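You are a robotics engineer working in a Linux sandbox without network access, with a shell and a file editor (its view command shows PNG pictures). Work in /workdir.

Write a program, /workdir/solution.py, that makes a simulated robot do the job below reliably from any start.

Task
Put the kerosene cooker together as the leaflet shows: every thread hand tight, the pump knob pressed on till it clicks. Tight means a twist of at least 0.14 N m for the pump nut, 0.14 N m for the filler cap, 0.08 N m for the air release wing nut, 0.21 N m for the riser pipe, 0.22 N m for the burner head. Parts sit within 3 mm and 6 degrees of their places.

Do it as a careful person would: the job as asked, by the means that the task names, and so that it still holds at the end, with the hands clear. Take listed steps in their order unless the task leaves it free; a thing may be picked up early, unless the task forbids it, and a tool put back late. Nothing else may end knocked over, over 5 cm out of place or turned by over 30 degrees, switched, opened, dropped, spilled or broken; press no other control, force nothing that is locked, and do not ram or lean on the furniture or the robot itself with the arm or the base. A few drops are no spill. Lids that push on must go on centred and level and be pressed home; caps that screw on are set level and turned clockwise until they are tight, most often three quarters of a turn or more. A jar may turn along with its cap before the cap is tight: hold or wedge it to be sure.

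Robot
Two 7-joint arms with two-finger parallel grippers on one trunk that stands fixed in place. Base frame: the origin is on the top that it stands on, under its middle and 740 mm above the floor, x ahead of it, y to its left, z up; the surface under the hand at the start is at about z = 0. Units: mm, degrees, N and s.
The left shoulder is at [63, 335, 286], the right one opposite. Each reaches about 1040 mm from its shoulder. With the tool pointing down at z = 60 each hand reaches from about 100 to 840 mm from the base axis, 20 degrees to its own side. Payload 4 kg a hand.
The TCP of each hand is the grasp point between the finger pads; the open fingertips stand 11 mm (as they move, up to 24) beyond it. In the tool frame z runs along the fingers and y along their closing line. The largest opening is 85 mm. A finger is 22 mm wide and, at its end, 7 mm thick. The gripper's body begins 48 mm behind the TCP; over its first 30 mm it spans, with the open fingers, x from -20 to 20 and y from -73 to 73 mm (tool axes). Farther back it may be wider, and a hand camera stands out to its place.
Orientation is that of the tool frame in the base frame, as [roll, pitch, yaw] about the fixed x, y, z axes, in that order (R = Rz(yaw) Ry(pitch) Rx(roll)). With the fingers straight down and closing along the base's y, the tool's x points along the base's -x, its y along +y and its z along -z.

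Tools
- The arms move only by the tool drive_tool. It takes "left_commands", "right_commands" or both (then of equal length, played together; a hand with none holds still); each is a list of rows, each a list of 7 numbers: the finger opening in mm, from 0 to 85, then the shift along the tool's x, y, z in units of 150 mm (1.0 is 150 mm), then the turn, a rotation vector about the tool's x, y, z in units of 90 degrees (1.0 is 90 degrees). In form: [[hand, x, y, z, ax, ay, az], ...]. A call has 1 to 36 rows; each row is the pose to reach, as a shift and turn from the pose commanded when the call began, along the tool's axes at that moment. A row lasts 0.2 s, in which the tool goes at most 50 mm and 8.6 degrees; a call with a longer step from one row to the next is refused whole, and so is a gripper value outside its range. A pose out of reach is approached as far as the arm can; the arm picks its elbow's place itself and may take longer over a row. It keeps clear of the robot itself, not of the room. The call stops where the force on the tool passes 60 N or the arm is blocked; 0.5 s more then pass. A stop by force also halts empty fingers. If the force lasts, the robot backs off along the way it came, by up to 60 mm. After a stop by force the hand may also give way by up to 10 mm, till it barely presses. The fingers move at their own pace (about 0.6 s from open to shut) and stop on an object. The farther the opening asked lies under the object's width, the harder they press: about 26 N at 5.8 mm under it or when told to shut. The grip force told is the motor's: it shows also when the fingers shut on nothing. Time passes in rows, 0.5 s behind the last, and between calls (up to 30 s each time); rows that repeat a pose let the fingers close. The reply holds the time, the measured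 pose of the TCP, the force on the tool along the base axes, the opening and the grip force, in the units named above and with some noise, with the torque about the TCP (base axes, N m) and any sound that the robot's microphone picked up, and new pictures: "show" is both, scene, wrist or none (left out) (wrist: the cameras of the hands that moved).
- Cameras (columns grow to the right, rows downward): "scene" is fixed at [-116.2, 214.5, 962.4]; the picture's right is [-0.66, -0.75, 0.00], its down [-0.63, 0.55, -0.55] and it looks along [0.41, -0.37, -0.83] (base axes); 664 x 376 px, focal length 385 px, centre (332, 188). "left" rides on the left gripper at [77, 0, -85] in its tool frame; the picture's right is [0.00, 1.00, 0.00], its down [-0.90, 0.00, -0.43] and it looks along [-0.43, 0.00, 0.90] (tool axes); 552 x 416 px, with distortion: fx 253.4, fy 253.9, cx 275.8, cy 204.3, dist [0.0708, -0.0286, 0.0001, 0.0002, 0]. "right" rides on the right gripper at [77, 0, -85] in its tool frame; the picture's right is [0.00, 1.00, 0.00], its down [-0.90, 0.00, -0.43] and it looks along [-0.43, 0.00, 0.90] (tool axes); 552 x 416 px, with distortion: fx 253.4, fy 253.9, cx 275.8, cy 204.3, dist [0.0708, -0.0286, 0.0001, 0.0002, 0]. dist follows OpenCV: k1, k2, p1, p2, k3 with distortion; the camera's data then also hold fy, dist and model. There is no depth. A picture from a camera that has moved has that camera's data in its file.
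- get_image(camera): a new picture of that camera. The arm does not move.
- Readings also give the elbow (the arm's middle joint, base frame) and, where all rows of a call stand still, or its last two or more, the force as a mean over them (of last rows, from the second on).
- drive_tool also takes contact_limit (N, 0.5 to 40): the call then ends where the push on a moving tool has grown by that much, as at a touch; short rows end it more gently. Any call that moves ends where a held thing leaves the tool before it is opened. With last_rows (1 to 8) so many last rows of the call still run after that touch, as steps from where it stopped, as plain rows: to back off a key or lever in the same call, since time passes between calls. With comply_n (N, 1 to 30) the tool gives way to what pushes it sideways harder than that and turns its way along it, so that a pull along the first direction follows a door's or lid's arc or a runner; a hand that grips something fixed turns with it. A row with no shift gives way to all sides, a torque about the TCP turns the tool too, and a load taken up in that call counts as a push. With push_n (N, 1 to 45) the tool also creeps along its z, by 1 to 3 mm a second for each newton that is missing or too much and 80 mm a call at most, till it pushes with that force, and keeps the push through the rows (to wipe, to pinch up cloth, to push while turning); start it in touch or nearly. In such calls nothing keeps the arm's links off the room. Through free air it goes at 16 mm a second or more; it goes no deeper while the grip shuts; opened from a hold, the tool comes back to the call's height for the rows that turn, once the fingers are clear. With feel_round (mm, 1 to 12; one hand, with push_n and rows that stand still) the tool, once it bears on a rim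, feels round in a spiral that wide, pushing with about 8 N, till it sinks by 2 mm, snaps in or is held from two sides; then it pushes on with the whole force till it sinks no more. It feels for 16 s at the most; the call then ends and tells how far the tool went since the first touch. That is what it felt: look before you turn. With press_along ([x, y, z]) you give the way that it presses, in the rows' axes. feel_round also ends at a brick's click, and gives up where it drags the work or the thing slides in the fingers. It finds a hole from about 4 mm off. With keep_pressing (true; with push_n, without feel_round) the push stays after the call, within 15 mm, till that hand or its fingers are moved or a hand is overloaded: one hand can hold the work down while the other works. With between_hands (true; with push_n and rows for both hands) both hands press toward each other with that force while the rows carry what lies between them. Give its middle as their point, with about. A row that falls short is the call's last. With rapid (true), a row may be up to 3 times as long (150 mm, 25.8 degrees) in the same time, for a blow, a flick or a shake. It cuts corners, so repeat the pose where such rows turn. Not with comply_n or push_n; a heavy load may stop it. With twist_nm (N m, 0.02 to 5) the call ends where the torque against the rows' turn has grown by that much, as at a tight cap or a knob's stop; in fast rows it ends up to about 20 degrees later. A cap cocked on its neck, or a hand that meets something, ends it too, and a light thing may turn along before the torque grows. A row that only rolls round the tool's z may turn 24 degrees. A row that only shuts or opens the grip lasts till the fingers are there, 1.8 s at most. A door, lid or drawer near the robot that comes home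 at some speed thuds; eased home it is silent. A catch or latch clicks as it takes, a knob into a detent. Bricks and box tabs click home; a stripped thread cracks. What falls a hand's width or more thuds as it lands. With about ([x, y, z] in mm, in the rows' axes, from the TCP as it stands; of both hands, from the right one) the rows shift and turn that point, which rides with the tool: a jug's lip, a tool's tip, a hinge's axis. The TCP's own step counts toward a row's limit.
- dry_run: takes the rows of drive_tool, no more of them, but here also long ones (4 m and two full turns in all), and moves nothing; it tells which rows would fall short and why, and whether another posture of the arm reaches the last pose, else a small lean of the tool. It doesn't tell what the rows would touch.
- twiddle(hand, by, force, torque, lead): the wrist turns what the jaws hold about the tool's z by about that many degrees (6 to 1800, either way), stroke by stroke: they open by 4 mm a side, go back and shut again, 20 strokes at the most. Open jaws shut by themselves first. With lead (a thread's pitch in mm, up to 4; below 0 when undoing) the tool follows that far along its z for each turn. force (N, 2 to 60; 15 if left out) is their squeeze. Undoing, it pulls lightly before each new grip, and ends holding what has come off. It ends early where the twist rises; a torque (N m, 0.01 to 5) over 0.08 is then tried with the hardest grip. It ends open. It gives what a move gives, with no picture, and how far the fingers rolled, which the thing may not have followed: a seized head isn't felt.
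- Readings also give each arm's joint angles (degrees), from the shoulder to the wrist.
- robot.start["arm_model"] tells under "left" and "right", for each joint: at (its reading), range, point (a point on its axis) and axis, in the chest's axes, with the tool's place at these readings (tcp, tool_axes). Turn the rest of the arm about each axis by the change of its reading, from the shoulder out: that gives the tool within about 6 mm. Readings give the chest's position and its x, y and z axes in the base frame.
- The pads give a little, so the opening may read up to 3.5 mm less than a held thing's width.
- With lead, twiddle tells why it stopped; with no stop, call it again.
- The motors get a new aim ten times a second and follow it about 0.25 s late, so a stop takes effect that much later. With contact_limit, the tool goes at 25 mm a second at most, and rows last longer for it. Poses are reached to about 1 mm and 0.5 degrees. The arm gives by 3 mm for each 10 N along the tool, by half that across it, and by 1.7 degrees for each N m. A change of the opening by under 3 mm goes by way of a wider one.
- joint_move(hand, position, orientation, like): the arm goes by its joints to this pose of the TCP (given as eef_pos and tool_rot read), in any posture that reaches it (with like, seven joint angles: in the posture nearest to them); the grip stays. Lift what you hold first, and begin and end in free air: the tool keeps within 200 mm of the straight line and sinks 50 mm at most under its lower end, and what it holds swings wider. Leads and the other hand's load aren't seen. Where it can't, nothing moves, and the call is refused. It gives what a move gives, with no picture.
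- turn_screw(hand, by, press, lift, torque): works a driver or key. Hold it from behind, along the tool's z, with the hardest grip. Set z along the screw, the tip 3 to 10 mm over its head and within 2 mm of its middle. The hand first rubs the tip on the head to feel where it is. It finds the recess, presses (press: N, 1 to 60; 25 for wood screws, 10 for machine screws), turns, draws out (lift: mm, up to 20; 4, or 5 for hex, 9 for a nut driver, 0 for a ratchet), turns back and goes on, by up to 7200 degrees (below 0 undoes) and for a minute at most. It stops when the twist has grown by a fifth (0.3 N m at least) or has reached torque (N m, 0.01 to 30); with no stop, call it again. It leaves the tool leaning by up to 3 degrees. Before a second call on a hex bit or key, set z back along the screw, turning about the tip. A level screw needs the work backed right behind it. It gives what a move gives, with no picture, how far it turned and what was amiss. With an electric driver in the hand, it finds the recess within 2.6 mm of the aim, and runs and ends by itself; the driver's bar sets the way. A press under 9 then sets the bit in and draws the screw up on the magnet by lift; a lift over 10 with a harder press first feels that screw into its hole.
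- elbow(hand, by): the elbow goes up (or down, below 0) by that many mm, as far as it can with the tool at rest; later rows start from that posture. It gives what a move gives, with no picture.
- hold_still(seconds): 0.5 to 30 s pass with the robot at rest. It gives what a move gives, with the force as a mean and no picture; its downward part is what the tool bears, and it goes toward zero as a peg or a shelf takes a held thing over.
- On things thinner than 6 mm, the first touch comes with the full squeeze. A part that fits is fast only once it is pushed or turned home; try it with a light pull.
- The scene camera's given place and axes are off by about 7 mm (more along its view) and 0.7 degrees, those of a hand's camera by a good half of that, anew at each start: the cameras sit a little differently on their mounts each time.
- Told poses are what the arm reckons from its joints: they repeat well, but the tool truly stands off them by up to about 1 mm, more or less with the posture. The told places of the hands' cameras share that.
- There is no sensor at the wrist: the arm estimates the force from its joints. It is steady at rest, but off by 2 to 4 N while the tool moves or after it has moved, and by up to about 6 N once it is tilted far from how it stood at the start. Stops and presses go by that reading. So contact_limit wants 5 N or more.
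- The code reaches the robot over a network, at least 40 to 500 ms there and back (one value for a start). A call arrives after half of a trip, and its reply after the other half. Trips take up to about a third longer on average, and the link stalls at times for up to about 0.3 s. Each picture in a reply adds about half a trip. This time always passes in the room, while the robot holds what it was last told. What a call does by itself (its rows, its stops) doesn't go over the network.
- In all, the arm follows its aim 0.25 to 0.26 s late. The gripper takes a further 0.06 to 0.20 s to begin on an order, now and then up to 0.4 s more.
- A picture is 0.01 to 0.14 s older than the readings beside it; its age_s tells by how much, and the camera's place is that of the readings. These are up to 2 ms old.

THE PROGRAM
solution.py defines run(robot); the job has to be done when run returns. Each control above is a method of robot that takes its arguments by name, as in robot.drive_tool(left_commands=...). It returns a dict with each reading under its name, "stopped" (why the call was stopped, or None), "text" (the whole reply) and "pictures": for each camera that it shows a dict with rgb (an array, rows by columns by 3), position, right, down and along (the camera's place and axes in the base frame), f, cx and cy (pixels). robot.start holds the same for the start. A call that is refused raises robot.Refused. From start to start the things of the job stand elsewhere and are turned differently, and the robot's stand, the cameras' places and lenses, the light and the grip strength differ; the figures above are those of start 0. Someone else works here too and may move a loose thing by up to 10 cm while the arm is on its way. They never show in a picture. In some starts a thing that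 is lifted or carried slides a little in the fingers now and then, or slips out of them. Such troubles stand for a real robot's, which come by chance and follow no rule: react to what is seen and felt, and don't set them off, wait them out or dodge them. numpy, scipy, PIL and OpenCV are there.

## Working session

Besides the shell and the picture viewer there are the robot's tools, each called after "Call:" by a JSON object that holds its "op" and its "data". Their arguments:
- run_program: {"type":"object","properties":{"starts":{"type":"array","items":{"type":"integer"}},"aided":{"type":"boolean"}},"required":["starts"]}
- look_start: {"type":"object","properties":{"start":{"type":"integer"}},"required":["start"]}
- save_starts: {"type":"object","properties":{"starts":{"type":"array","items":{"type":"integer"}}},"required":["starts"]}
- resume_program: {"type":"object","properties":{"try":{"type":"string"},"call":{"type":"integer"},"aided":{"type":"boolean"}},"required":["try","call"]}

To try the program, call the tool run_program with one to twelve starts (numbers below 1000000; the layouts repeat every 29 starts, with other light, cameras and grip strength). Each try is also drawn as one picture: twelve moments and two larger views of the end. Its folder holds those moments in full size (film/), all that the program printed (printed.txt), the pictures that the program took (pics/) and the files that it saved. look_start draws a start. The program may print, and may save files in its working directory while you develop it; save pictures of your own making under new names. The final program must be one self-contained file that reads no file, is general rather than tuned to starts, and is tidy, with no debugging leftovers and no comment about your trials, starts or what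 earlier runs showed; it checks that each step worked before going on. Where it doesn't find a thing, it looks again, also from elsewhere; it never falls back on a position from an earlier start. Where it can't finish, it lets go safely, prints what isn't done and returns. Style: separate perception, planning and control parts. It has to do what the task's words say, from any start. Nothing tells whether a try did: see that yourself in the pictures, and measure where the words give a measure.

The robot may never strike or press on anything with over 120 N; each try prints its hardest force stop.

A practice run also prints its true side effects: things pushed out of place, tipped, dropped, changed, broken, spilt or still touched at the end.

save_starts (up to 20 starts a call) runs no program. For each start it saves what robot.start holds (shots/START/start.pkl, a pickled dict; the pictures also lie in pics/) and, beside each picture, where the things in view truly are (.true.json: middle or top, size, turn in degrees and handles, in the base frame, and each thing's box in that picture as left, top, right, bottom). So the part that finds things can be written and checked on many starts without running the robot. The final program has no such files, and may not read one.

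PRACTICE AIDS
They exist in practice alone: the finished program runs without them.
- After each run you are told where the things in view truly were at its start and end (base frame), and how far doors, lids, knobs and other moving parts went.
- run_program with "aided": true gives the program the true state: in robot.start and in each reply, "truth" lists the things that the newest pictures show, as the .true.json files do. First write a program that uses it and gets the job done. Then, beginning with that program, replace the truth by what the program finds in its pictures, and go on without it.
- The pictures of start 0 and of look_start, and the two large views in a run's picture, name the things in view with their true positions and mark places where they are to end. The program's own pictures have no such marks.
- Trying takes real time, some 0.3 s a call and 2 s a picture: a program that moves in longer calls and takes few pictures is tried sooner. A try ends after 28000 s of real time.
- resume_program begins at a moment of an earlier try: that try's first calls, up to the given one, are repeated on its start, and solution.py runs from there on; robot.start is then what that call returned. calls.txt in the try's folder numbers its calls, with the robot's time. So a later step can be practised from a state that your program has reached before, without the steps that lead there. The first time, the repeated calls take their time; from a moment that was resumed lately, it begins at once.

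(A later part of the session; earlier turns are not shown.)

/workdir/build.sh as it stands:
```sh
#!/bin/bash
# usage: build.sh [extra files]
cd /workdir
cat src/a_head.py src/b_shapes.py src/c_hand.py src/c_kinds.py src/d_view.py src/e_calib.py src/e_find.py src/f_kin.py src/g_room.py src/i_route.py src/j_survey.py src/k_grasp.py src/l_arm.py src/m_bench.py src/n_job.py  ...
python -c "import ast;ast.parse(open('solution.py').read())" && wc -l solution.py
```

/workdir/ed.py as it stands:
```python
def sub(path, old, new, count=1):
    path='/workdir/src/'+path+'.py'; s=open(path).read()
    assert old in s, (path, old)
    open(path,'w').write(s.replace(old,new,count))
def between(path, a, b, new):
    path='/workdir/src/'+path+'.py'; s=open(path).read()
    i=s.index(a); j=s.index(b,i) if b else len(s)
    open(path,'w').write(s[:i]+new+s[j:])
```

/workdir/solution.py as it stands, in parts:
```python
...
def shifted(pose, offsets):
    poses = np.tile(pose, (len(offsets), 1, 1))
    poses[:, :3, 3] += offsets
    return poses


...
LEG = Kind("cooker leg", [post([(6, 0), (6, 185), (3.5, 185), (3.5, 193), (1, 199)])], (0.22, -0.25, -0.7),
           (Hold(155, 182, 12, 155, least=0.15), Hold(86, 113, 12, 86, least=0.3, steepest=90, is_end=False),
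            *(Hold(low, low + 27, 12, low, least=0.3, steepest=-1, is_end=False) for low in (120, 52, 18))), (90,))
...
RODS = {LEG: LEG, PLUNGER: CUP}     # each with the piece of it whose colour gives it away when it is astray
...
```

```bash
cd /workdir; grep -n "\.give" -B14 -A14 src/n_job.py src/m_bench.py | head -170; sed -n 150,205p src/c_kinds.py; sed -n 500,540p src/e_find.py
```

```text
src/n_job.py-221-                view = self.check_hold(arm)
src/n_job.py-222-                self.bench.sight_cooker(view, [(load.kind.solids, view.tool @ load.held)])
src/n_job.py-223-                if pose_gap(arm.aim, tool(height), 20) > allowed:
src/n_job.py-224-                    break
src/n_job.py-225-                arm.glide(tool(lower), 8)
src/n_job.py-226-            else:
src/n_job.py-227-                return spin, sweep
src/n_job.py-228-        raise Setback("it can't be lined up")
src/n_job.py-229-
src/n_job.py-230-    def insert(self, arm, step):
src/n_job.py-231-        """Lower the held part until it rests on its seat or thread; tell its turn and the sweep of a stroke."""
src/n_job.py-232-        for by_feel in (False, False, True, True):
src/n_job.py-233-            spin, sweep = self.align(arm, step)
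src/n_job.py-234-            start = arm.aim
src/n_job.py:235:            if self.lower(arm, step.rest, step.give, (0,) if by_feel else PECKS):
src/n_job.py-236-                return spin, sweep
src/n_job.py-237-            if by_feel:
src/n_job.py-238-                arm.feel_round()
src/n_job.py:239:                if self.lower(arm, step.rest, step.give):
src/n_job.py-240-                    return spin, sweep
src/n_job.py-241-            arm.glide(shift(z=start[2, 3] - arm.aim[2, 3] + 10) @ arm.aim, 8)
src/n_job.py-242-        raise Setback("it doesn't go on")
src/n_job.py-243-
src/n_job.py-244-    def click_home(self, arm):
src/n_job.py-245-        for force in (18, 30):
src/n_job.py-246-            arm.probe(shift(z=-16) @ arm.aim, force)
src/n_job.py-247-            if any("snap" in sound for sound in arm.sounds[-4:]):
src/n_job.py-248-                return
src/n_job.py-249-        arm.glide(shift(z=30) @ arm.aim, 8)
src/n_job.py-250-        raise Setback("it doesn't click")
src/n_job.py-251-
src/n_job.py-252-    def seat_of(self, step):
src/n_job.py-253-        return self.bench.tank.pose @ step.place
    tuple(Hold(13, 22, 64, 8, (0, y), False) for y in (-72, 72)), period=90)
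RODS = {LEG: LEG, PLUNGER: CUP}     # each with the piece of it whose colour gives it away when it is astray
SMALL_PARTS = (WASHER, WING_NUT, FILLER_CAP, PUMP_NUT, KNOB, RISER, DISH, HEAD, INNER_CAP, OUTER_CAP)


@dataclass(frozen=True)
class Step:
    """A step of the leaflet; heights are those of the part's foot over the table."""
    kind: Kind
    at: tuple
    entry: float        # clear above what it goes onto
    seat: float         # home
    thread: Thread = None

    @property
    def place(self):
        return shift(*self.at, self.seat)

    @property
    def needs_force(self):
        return self.thread is not None or self.kind is KNOB

    @property
    def rest(self):
        """Where the part comes to rest when it is merely lowered."""
        return self.seat + self.thread.travel if self.thread else self.seat

    @property
    def give(self):
        """How much higher than that it may seem to stop."""
        return {WING_NUT: 5, KNOB: 8.5, PLUNGER: 20, LEG: 20}.get(self.kind, 2 if self.thread else 4)


STEPS = (
    Step(WASHER, (0, 0), 94, 86),
    Step(PLUNGER, PUMP_AT, 113, 78),
    Step(WING_NUT, AIR_AT, 93, 86, Thread(6.0, 1.0, 0.08)),
    Step(FILLER_CAP, FILLER_AT, 95, 86, Thread(4.5, 1.5, 0.14)),
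    Step(PUMP_NUT, PUMP_AT, 158, 104, Thread(4.5, 1.5, 0.14)),
    Step(KNOB, PUMP_AT, 158, 149),
    Step(RISER, (0, 0), 94, 89, Thread(4.5, 1.5, 0.21)),
    Step(DISH, (0, 0), 152, 139),
    Step(HEAD, (0, 0), 152, 141, Thread(4.58, 1.5, 0.22)),
    Step(INNER_CAP, (0, 0), 193, 181),
    Step(OUTER_CAP, (0, 0), 202, 181),
    *(Step(LEG, at, 75, 30) for at in SOCKETS),
    Step(PAN_SUPPORT, (0, 0), 229, 216))
    seen = find_again(views, thing, scenery)
    if seen and thing.views:
        latest = appraise([view], thing.kind, seen.pose, scenery, [0.5, 0.5, 0.3, 0.01, 0.01, 0.01]).quality
        alone = find_again([view], thing, scenery) if latest < LIKELY else None
        if latest < MISSING or alone and alone.quality > max(LIKELY, 1.8 * latest):
            seen, views = alone, (view,)
    return seen and Thing(seen.kind, seen.pose, seen.quality, seen.edges, views)


def find_in_hand(view, kind, held, scenery):
    """The account of a part between the pads, in the tool's frame: as it was, slid downward, or turned.

    Where the fingers hide nearly all of it, these can't be told apart, and it is taken to be as it was."""
    def appraised(trials, slack):
        pose = trials[np.argmax(edge_match(view, kind.solids, view.tool @ held, view.tool @ trials, (), 3)[0])]
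        fit = fit_edges(lambda v: [(view, kind.solids, view.tool @ nudge(v) @ pose, front)],
                        np.zeros(6), slack, (2, 1.2, 0.8, 0.8), swell=0.3)
        return Thing(kind, nudge(fit.values) @ pose, fit.support, fit.count)

    front, down = blockers(view, kind, view.tool @ held, scenery), unit(-view.tool[2, :3] * [1, 0, 1])
    lean, pitch = 0.15 if kind.radius > 38 else 0.01, min(2.5, 100 / kind.radius)
    steady = appraised(held[None], [0.3, 0.3, 0.3, lean, lean, lean])
    if steady.edges < 30:
        return steady
    slides = shifted(held, np.outer(np.arange(0 if kind in RODS else -3, 16, 0.5), down))
    slid = appraised(slides, [0.2, 0.3, 0.8, lean, lean, lean])
    pivots = lattice(span(6, 1), np.arange(-8, 17), span(8 * pitch, pitch))
    turns = np.array([shift(x, 0, z) @ turn(Y, angle) @ held for x, z, angle in pivots])
    turned = appraised(turns, [1, 0.3, 1, lean, 1, lean])
    chance = 1 / math.sqrt(steady.edges + 1)
    handicaps = {steady: 0.02 if kind is LEG else 0,
                 slid: 0 if kind is LEG else 0.5 * chance,
                 turned: 0.2 if kind in RODS else 1.2 * chance}
    return max(handicaps, key=lambda thing: thing.quality - handicaps[thing])


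def find_cooker(view, tank, parts, others):
    """The account of the tank, near its last pose; `parts` are on it, each as (kind, pose on the tank)."""
    def moved(start, values):
        return start @ shift(*values[:3]) @ turn(Z, values[3])
```

```bash
cd /workdir; python - <<'E'
from ed import *
sub('e_find', "    slides = shifted(held, np.outer(np.arange(0 if kind in RODS else -3, 16, 0.5), down))\n",
 "    drops = np.arange(0 if kind in RODS else -3, 32 if kind is LEG else 16, 0.5)\n    slides = shifted(held, np.outer(drops, down))\n")
sub('c_kinds', "PLUNGER: 20, LEG: 20}", "PLUNGER: 20, LEG: 30}")
E
./build.sh; awk 'length>120' solution.py; diff solution.py old/solution_033.py; python -c "import solution"; python -m pyflakes solution.py 2>/dev/null; md5sum solution.py
```

```text
2769 solution.py
507c507
<         return {WING_NUT: 5, KNOB: 8.5, PLUNGER: 20, LEG: 30}.get(self.kind, 2 if self.thread else 4)
---
>         return {WING_NUT: 5, KNOB: 8.5, PLUNGER: 20, LEG: 20}.get(self.kind, 2 if self.thread else 4)
1315,1316c1315
<     drops = np.arange(0 if kind in RODS else -3, 32 if kind is LEG else 16, 0.5)
<     slides = shifted(held, np.outer(drops, down))
---
>     slides = shifted(held, np.outer(np.arange(0 if kind in RODS else -3, 16, 0.5), down))
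a106cfdc74a4b726bb2e1edfba52fe62  solution.py
```

Call:
{"op": "run_program", "data": {"starts": [144,145,146,151,162], "aided": false}}

```text
start 144: the program ran to its end; ended at 1256 s after 546 calls; force stops 0; side effects: none; picture: runs/034_start144/film.png
truly, at the start (base frame, mm): cooker tank middle [388.0, -308.0, 57.0], turned -127.0 degrees; pump plunger middle [215.0, -197.0, 46.0], turned -65.0 degrees; fibre washer middle [219.0, -537.0, 18.0], turned -90.0 degrees; priming dish middle [174.0, -332.0, 7.0], turned 128.0 degrees; inner burner cap middle [482.0, -464.0, 11.0], turned -147.0 degrees; outer burner cap middle [115.0, -424.0, 15.0], turned -97.0 degrees; cooker leg middle [126.0, -10.0, 106.0], turned -65.0 degrees; cooker leg middle [149.0, -57.0, 106.0], turned -65.0 degrees; cooker leg middle [171.0, -103.0, 106.0], turned -65.0 degrees; cooker leg middle [193.0, -150.0, 106.0], turned -65.0 degrees; pan support middle [405.0, -52.0, 11.0], turned -85.0 degrees; pump nut middle [382.0, -522.0, 16.0], turned -58.0 degrees; pump knob middle [206.0, -497.0, 21.0], turned 172.0 degrees; filler cap middle [459.0, -569.0, 17.0], turned -142.0 degrees; air release wing nut middle [329.0, -773.0, 14.0], turned -174.0 degrees; riser pipe middle [136.0, -694.0, 32.0], turned -27.0 degrees
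truly, at the end (base frame, mm): cooker tank middle [386.0, -306.0, 57.0], turned -127.0 degrees; pump plunger middle [354.0, -349.0, 118.0], turned -58.0 degrees; priming dish middle [386.0, -306.0, 145.0], turned -148.0 degrees; inner burner cap middle [386.0, -306.0, 192.0], turned -50.0 degrees; outer burner cap middle [387.0, -306.0, 196.0], turned 17.0 degrees; cooker leg middle [400.0, -403.0, 130.0], turned -162.0 degrees; cooker leg middle [290.0, -320.0, 130.0], turned -132.0 degrees; cooker leg middle [482.0, -293.0, 130.0], turned -146.0 degrees; cooker leg middle [373.0, -210.0, 130.0], turned -102.0 degrees; pan support middle [386.0, -306.0, 227.0], turned -127.0 degrees; pump nut middle [354.0, -350.0, 112.0], turned 85.0 degrees; pump knob middle [354.0, -349.0, 162.0], turned -152.0 degrees; filler cap middle [419.0, -263.0, 95.0], turned 11.0 degrees; air release wing nut middle [342.0, -273.0, 100.0], turned -77.0 degrees; riser pipe middle [386.0, -306.0, 120.0], turned 147.0 degrees; burner head middle [386.0, -306.0, 168.0], turned -46.0 degrees
fibre washer: done
pump plunger: done
air release wing nut: done
filler cap: done
pump nut: done
pump knob: done
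riser pipe: done
priming dish: done
burner head: done
inner burner cap: done
outer burner cap: done
cooker leg: done
cooker leg: done
cooker leg: done
cooker leg: done
pan support: done

start 145: the program ran to its end; ended at 1719 s after 588 calls; force stops 0; side effects: none; picture: runs/034_start145/film.png
truly, at the start (base frame, mm): cooker tank middle [322.0, -141.0, 57.0], turned -102.0 degrees; fibre washer middle [219.0, -337.0, 18.0], turned -90.0 degrees; priming dish middle [482.0, -529.0, 14.0], turned -163.0 degrees; outer burner cap middle [218.0, -611.0, 15.0], turned 0.0 degrees; cooker leg middle [166.0, 245.0, 106.0], turned -82.0 degrees; cooker leg middle [174.0, 193.0, 106.0], turned -82.0 degrees; cooker leg middle [181.0, 142.0, 106.0], turned -82.0 degrees; cooker leg middle [189.0, 90.0, 106.0], turned -82.0 degrees; pan support middle [403.0, 151.0, 11.0], turned -82.0 degrees; pump nut middle [353.0, -491.0, 16.0], turned 174.0 degrees; pump knob middle [311.0, -314.0, 21.0], turned 160.0 degrees; filler cap middle [455.0, -302.0, 17.0], turned 71.0 degrees; air release wing nut middle [235.0, -490.0, 22.0], turned -37.0 degrees; riser pipe middle [118.0, -509.0, 12.0], turned 87.0 degrees; burner head middle [390.0, -597.0, 26.0], turned -139.0 degrees; cooker leaflet middle [685.0, -121.0, 133.0], turned -83.0 degrees
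truly, at the end (base frame, mm): cooker tank middle [320.0, -141.0, 57.0], turned -103.0 degrees; pump plunger middle [308.0, -194.0, 118.0], turned -98.0 degrees; priming dish middle [321.0, -142.0, 145.0], turned -139.0 degrees; inner burner cap middle [320.0, -142.0, 192.0], turned 80.0 degrees; outer burner cap middle [321.0, -141.0, 196.0], turned 93.0 degrees; cooker leg middle [372.0, -224.0, 130.0], turned -139.0 degrees; cooker leg middle [268.0, -60.0, 130.0], turned -109.0 degrees; cooker leg middle [238.0, -193.0, 130.0], turned -125.0 degrees; cooker leg middle [402.0, -89.0, 130.0], turned -124.0 degrees; pan support middle [321.0, -141.0, 227.0], turned -103.0 degrees; pump nut middle [309.0, -194.0, 112.0], turned -8.0 degrees; pump knob middle [308.0, -194.0, 162.0], turned 163.0 degrees; filler cap middle [332.0, -89.0, 95.0], turned -131.0 degrees; air release wing nut middle [266.0, -129.0, 100.0], turned 138.0 degrees; riser pipe middle [320.0, -141.0, 120.0], turned 149.0 degrees; burner head middle [320.0, -141.0, 168.0], turned -5.0 degrees
fibre washer: done
pump plunger: done
air release wing nut: done
filler cap: done
pump nut: done
pump knob: done
riser pipe: it isn't where it was seen
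riser pipe: done
priming dish: done
burner head: done
inner burner cap: done
outer burner cap: done
cooker leg: done
cooker leg: done
cooker leg: done
cooker leg: done
pan support: done

start 146: the program ran to its end; ended at 1321 s after 527 calls; force stops 0; side effects: none; picture: runs/034_start146/film.png
truly, at the start (base frame, mm): cooker tank middle [348.0, -130.0, 57.0], turned 8.0 degrees; pump plunger middle [186.0, -22.0, 46.0], turned -74.0 degrees; fibre washer middle [219.0, -337.0, 18.0], turned -90.0 degrees; priming dish middle [421.0, -297.0, 15.0], turned -158.0 degrees; inner burner cap middle [278.0, -386.0, 19.0], turned -179.0 degrees; outer burner cap middle [315.0, -624.0, 15.0], turned 178.0 degrees; cooker leg middle [129.0, 178.0, 106.0], turned -74.0 degrees; cooker leg middle [143.0, 128.0, 106.0], turned -74.0 degrees; cooker leg middle [157.0, 78.0, 106.0], turned -74.0 degrees; cooker leg middle [171.0, 28.0, 106.0], turned -74.0 degrees; pan support middle [393.0, 141.0, 11.0], turned -172.0 degrees; pump nut middle [201.0, -573.0, 12.0], turned 38.0 degrees; pump knob middle [435.0, -623.0, 13.0], turned 108.0 degrees; filler cap middle [81.0, -174.0, 9.0], turned -109.0 degrees; air release wing nut middle [171.0, -146.0, 14.0], turned -174.0 degrees; riser pipe middle [524.0, -484.0, 32.0], turned -114.0 degrees
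truly, at the end (base frame, mm): cooker tank middle [349.0, -130.0, 57.0], turned 8.0 degrees; pump plunger middle [402.0, -122.0, 118.0], turned -97.0 degrees; fibre washer middle [348.0, -130.0, 87.0], turned -142.0 degrees; priming dish middle [348.0, -130.0, 145.0], turned -119.0 degrees; outer burner cap middle [349.0, -130.0, 196.0], turned -100.0 degrees; cooker leg middle [407.0, -53.0, 130.0], turned -96.0 degrees; cooker leg middle [426.0, -188.0, 130.0], turned -126.0 degrees; cooker leg middle [271.0, -71.0, 130.0], turned -96.0 degrees; cooker leg middle [290.0, -207.0, 130.0], turned -126.0 degrees; pan support middle [349.0, -129.0, 227.0], turned -172.0 degrees; pump nut middle [402.0, -122.0, 112.0], turned -110.0 degrees; pump knob middle [402.0, -122.0, 162.0], turned -169.0 degrees; filler cap middle [295.0, -137.0, 95.0], turned -20.0 degrees; air release wing nut middle [357.0, -185.0, 100.0], turned -151.0 degrees; riser pipe middle [349.0, -130.0, 120.0], turned -60.0 degrees; burner head middle [349.0, -130.0, 168.0], turned -18.0 degrees
fibre washer: done
pump plunger: done
air release wing nut: done
filler cap: done
pump nut: done
pump knob: done
riser pipe: done
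priming dish: done
burner head: done
inner burner cap: done
outer burner cap: done
cooker leg: done
cooker leg: done
cooker leg: done
cooker leg: done
pan support: done

start 151: the program ran to its end; ended at 1476 s after 575 calls; force stops 0; side effects: none; picture: runs/034_start151/film.png
truly, at the start (base frame, mm): cooker tank middle [278.0, -135.0, 57.0], turned 158.0 degrees; pump plunger middle [167.0, 23.0, 46.0], turned -93.0 degrees; fibre washer middle [219.0, -337.0, 18.0], turned -90.0 degrees; priming dish middle [450.0, -178.0, 7.0], turned -26.0 degrees; inner burner cap middle [518.0, -223.0, 11.0], turned 86.0 degrees; outer burner cap middle [542.0, -308.0, 15.0], turned -174.0 degrees; cooker leg middle [180.0, 230.0, 106.0], turned -93.0 degrees; cooker leg middle [177.0, 178.0, 106.0], turned -93.0 degrees; cooker leg middle [173.0, 126.0, 106.0], turned -93.0 degrees; cooker leg middle [170.0, 74.0, 106.0], turned -93.0 degrees; pan support middle [435.0, 141.0, 11.0], turned -171.0 degrees; pump nut middle [238.0, -630.0, 8.0], turned -102.0 degrees; pump knob middle [403.0, -612.0, 13.0], turned 58.0 degrees; filler cap middle [125.0, -413.0, 9.0], turned 179.0 degrees; air release wing nut middle [157.0, -570.0, 14.0], turned 89.0 degrees; riser pipe middle [382.0, -539.0, 40.0], turned 100.0 degrees
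truly, at the end (base frame, mm): cooker tank middle [276.0, -134.0, 57.0], turned 158.0 degrees; pump plunger middle [226.0, -114.0, 118.0], turned -116.0 degrees; fibre washer middle [276.0, -135.0, 87.0], turned -158.0 degrees; priming dish middle [276.0, -134.0, 145.0], turned -39.0 degrees; outer burner cap middle [276.0, -134.0, 196.0], turned -91.0 degrees; cooker leg middle [187.0, -172.0, 130.0], turned 20.0 degrees; cooker leg middle [238.0, -45.0, 130.0], turned -116.0 degrees; cooker leg middle [314.0, -223.0, 130.0], turned -146.0 degrees; cooker leg middle [365.0, -96.0, 130.0], turned -130.0 degrees; pan support middle [276.0, -134.0, 227.0], turned -112.0 degrees; pump nut middle [226.0, -114.0, 112.0], turned 112.0 degrees; pump knob middle [226.0, -114.0, 162.0], turned 156.0 degrees; filler cap middle [327.0, -154.0, 95.0], turned -138.0 degrees; air release wing nut middle [297.0, -82.0, 100.0], turned -42.0 degrees; riser pipe middle [276.0, -134.0, 120.0], turned 143.0 degrees; burner head middle [276.0, -134.0, 168.0], turned -108.0 degrees
fibre washer: done
pump plunger: done
air release wing nut: done
filler cap: it isn't where it was seen
filler cap: done
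pump nut: done
pump knob: done
riser pipe: done
priming dish: done
burner head: done
inner burner cap: done
outer burner cap: done
cooker leg: done
cooker leg: done
cooker leg: done
cooker leg: done
pan support: done

start 162: the program ran to its end; ended at 3408 s after 1158 calls; force stops 2, the hardest at 63 N; side effects: none; picture: runs/034_start162/film.png
truly, at the start (base frame, mm): cooker tank middle [321.0, 0.0, 57.0], turned -90.0 degrees; pump plunger middle [251.0, 184.0, 46.0], turned -91.0 degrees; fibre washer middle [255.0, -150.0, 18.0], turned -92.0 degrees; priming dish middle [483.0, -436.0, 7.0], turned 177.0 degrees; inner burner cap middle [196.0, -153.0, 13.0], turned 83.0 degrees; outer burner cap middle [101.0, 64.0, 15.0], turned 42.0 degrees; cooker leg middle [256.0, 392.0, 106.0], turned -91.0 degrees; cooker leg middle [255.0, 340.0, 106.0], turned -91.0 degrees; cooker leg middle [254.0, 288.0, 106.0], turned -91.0 degrees; cooker leg middle [253.0, 236.0, 106.0], turned -91.0 degrees; pan support middle [425.0, 253.0, 11.0], turned -8.0 degrees; pump nut middle [375.0, -303.0, 16.0], turned 131.0 degrees; pump knob middle [172.0, -287.0, 13.0], turned 52.0 degrees; filler cap middle [475.0, -144.0, 17.0], turned 119.0 degrees; air release wing nut middle [446.0, -298.0, 22.0], turned 51.0 degrees; riser pipe middle [485.0, -373.0, 40.0], turned -149.0 degrees
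truly, at the end (base frame, mm): cooker tank middle [325.0, 10.0, 57.0], turned -95.0 degrees; pump plunger middle [320.0, -43.0, 118.0], turned -117.0 degrees; priming dish middle [325.0, 11.0, 145.0], turned -117.0 degrees; outer burner cap middle [340.0, 6.0, 204.0], turned -124.0 degrees; cooker leg middle [361.0, -59.0, 82.0], turned 92.0 degrees; cooker leg middle [70.0, 640.0, 6.0], turned 89.0 degrees; cooker leg middle [254.0, 288.0, 106.0], turned -91.0 degrees; cooker leg middle [387.0, -64.0, 130.0], turned -120.0 degrees; pan support middle [425.0, 253.0, 11.0], turned -8.0 degrees; pump nut middle [320.0, -44.0, 112.0], turned -74.0 degrees; pump knob middle [320.0, -43.0, 162.0], turned -34.0 degrees; filler cap middle [330.0, 64.0, 95.0], turned -107.0 degrees; air release wing nut middle [269.0, 15.0, 100.0], turned -35.0 degrees; riser pipe middle [325.0, 10.0, 120.0], turned -34.0 degrees; burner head middle [325.0, 10.0, 168.0], turned -136.0 degrees; chutney cup middle [245.0, 653.0, 16.0], turned -90.0 degrees
fibre washer: done
pump plunger: done
air release wing nut: it isn't where it was seen
air release wing nut: done
filler cap: done
pump nut: done
pump knob: done
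riser pipe: done
priming dish: done
burner head: done
inner burner cap: done
outer burner cap: done
cooker leg: it doesn't sit in its place
cooker leg: it doesn't sit in its place
cooker leg: done
cooker leg: it isn't where it was seen
cooker leg: it doesn't sit in its place
cooker leg: this grip can't seat it
solution.py:2175: UserWarning: Gimbal lock detected. Setting third angle to zero since it is not possible to uniquely determine all angles.
  arm.follow(route)
cooker leg: the cooker can't be made out
cooker leg: it isn't where it was seen
cooker leg: the cooker can't be made out
cooker leg: the cooker can't be made out
cooker leg: the left hand met something
cooker leg: the cooker can't be made out
cooker leg: the left hand met something
cooker leg: the cooker can't be made out
cooker leg: it isn't where it was seen
cooker leg: the left hand met something
Stopped: the cooker leg could not be mounted. Not done: cooker leg, cooker leg, cooker leg, pan support.
```

```bash
cd /workdir; ls runs/034_start162 runs/034_start162/film; ls runs/034_start162/pics | wc -l; sed -n 1,3p runs/034_start162/calls.txt | cut -c1-250
```

```text
runs/034_start162:
calls.txt
film
film.png
pics
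printed.txt
solution.py

runs/034_start162/film:
00_0s.png
01_58s.png
02_154s.png
03_312s.png
04_480s.png
05_747s.png
06_1145s.png
07_1412s.png
08_1745s.png
09_2154s.png
10_2792s.png
11_3408s.png
536
1 0.8 s drive_tool
2 1.7 s drive_tool
3 4.4 s drive_tool
```

View /workdir/runs/034_start162/film.png

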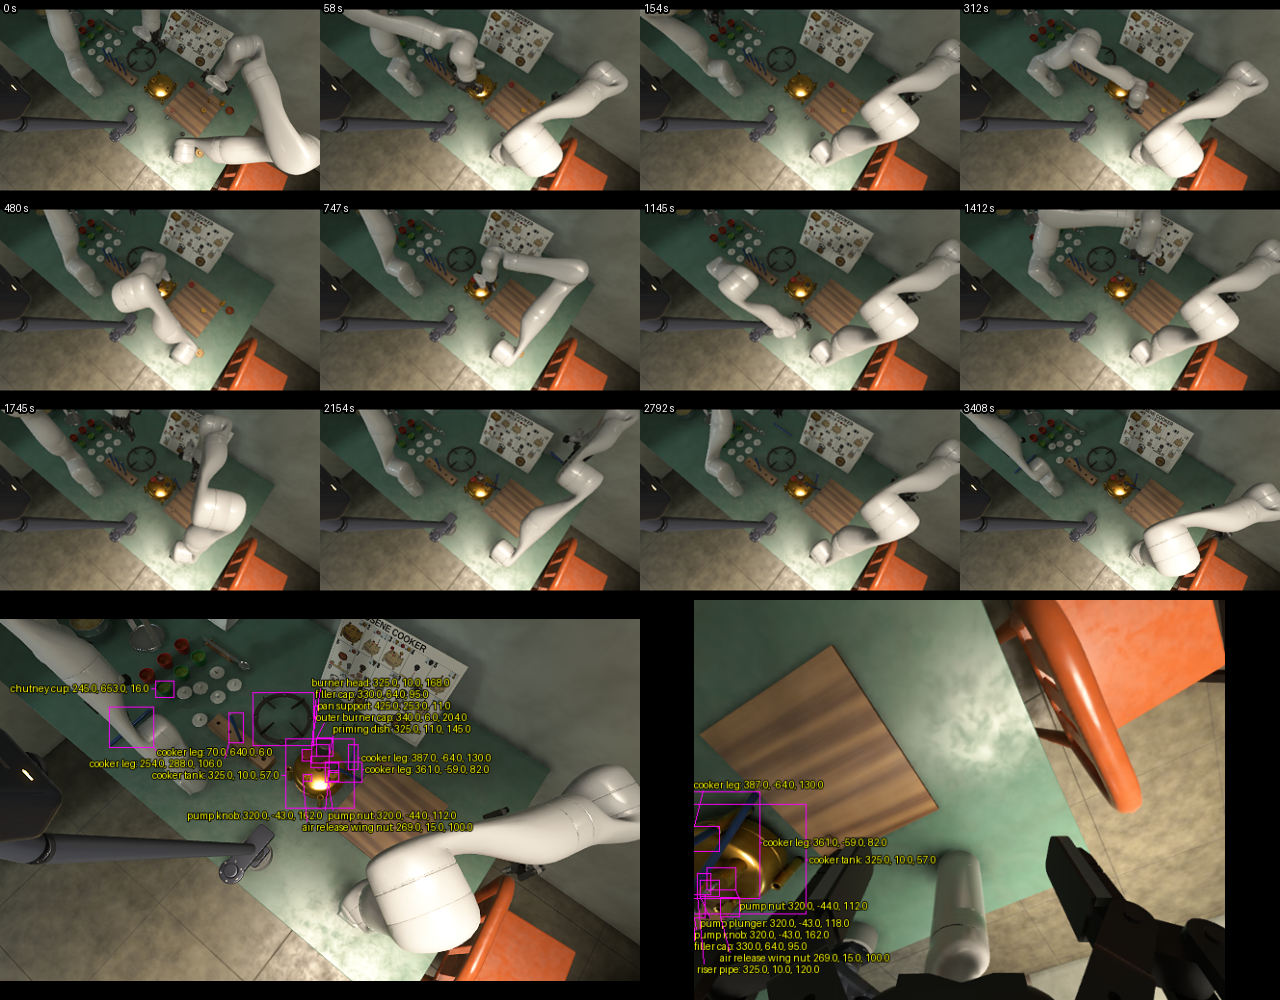

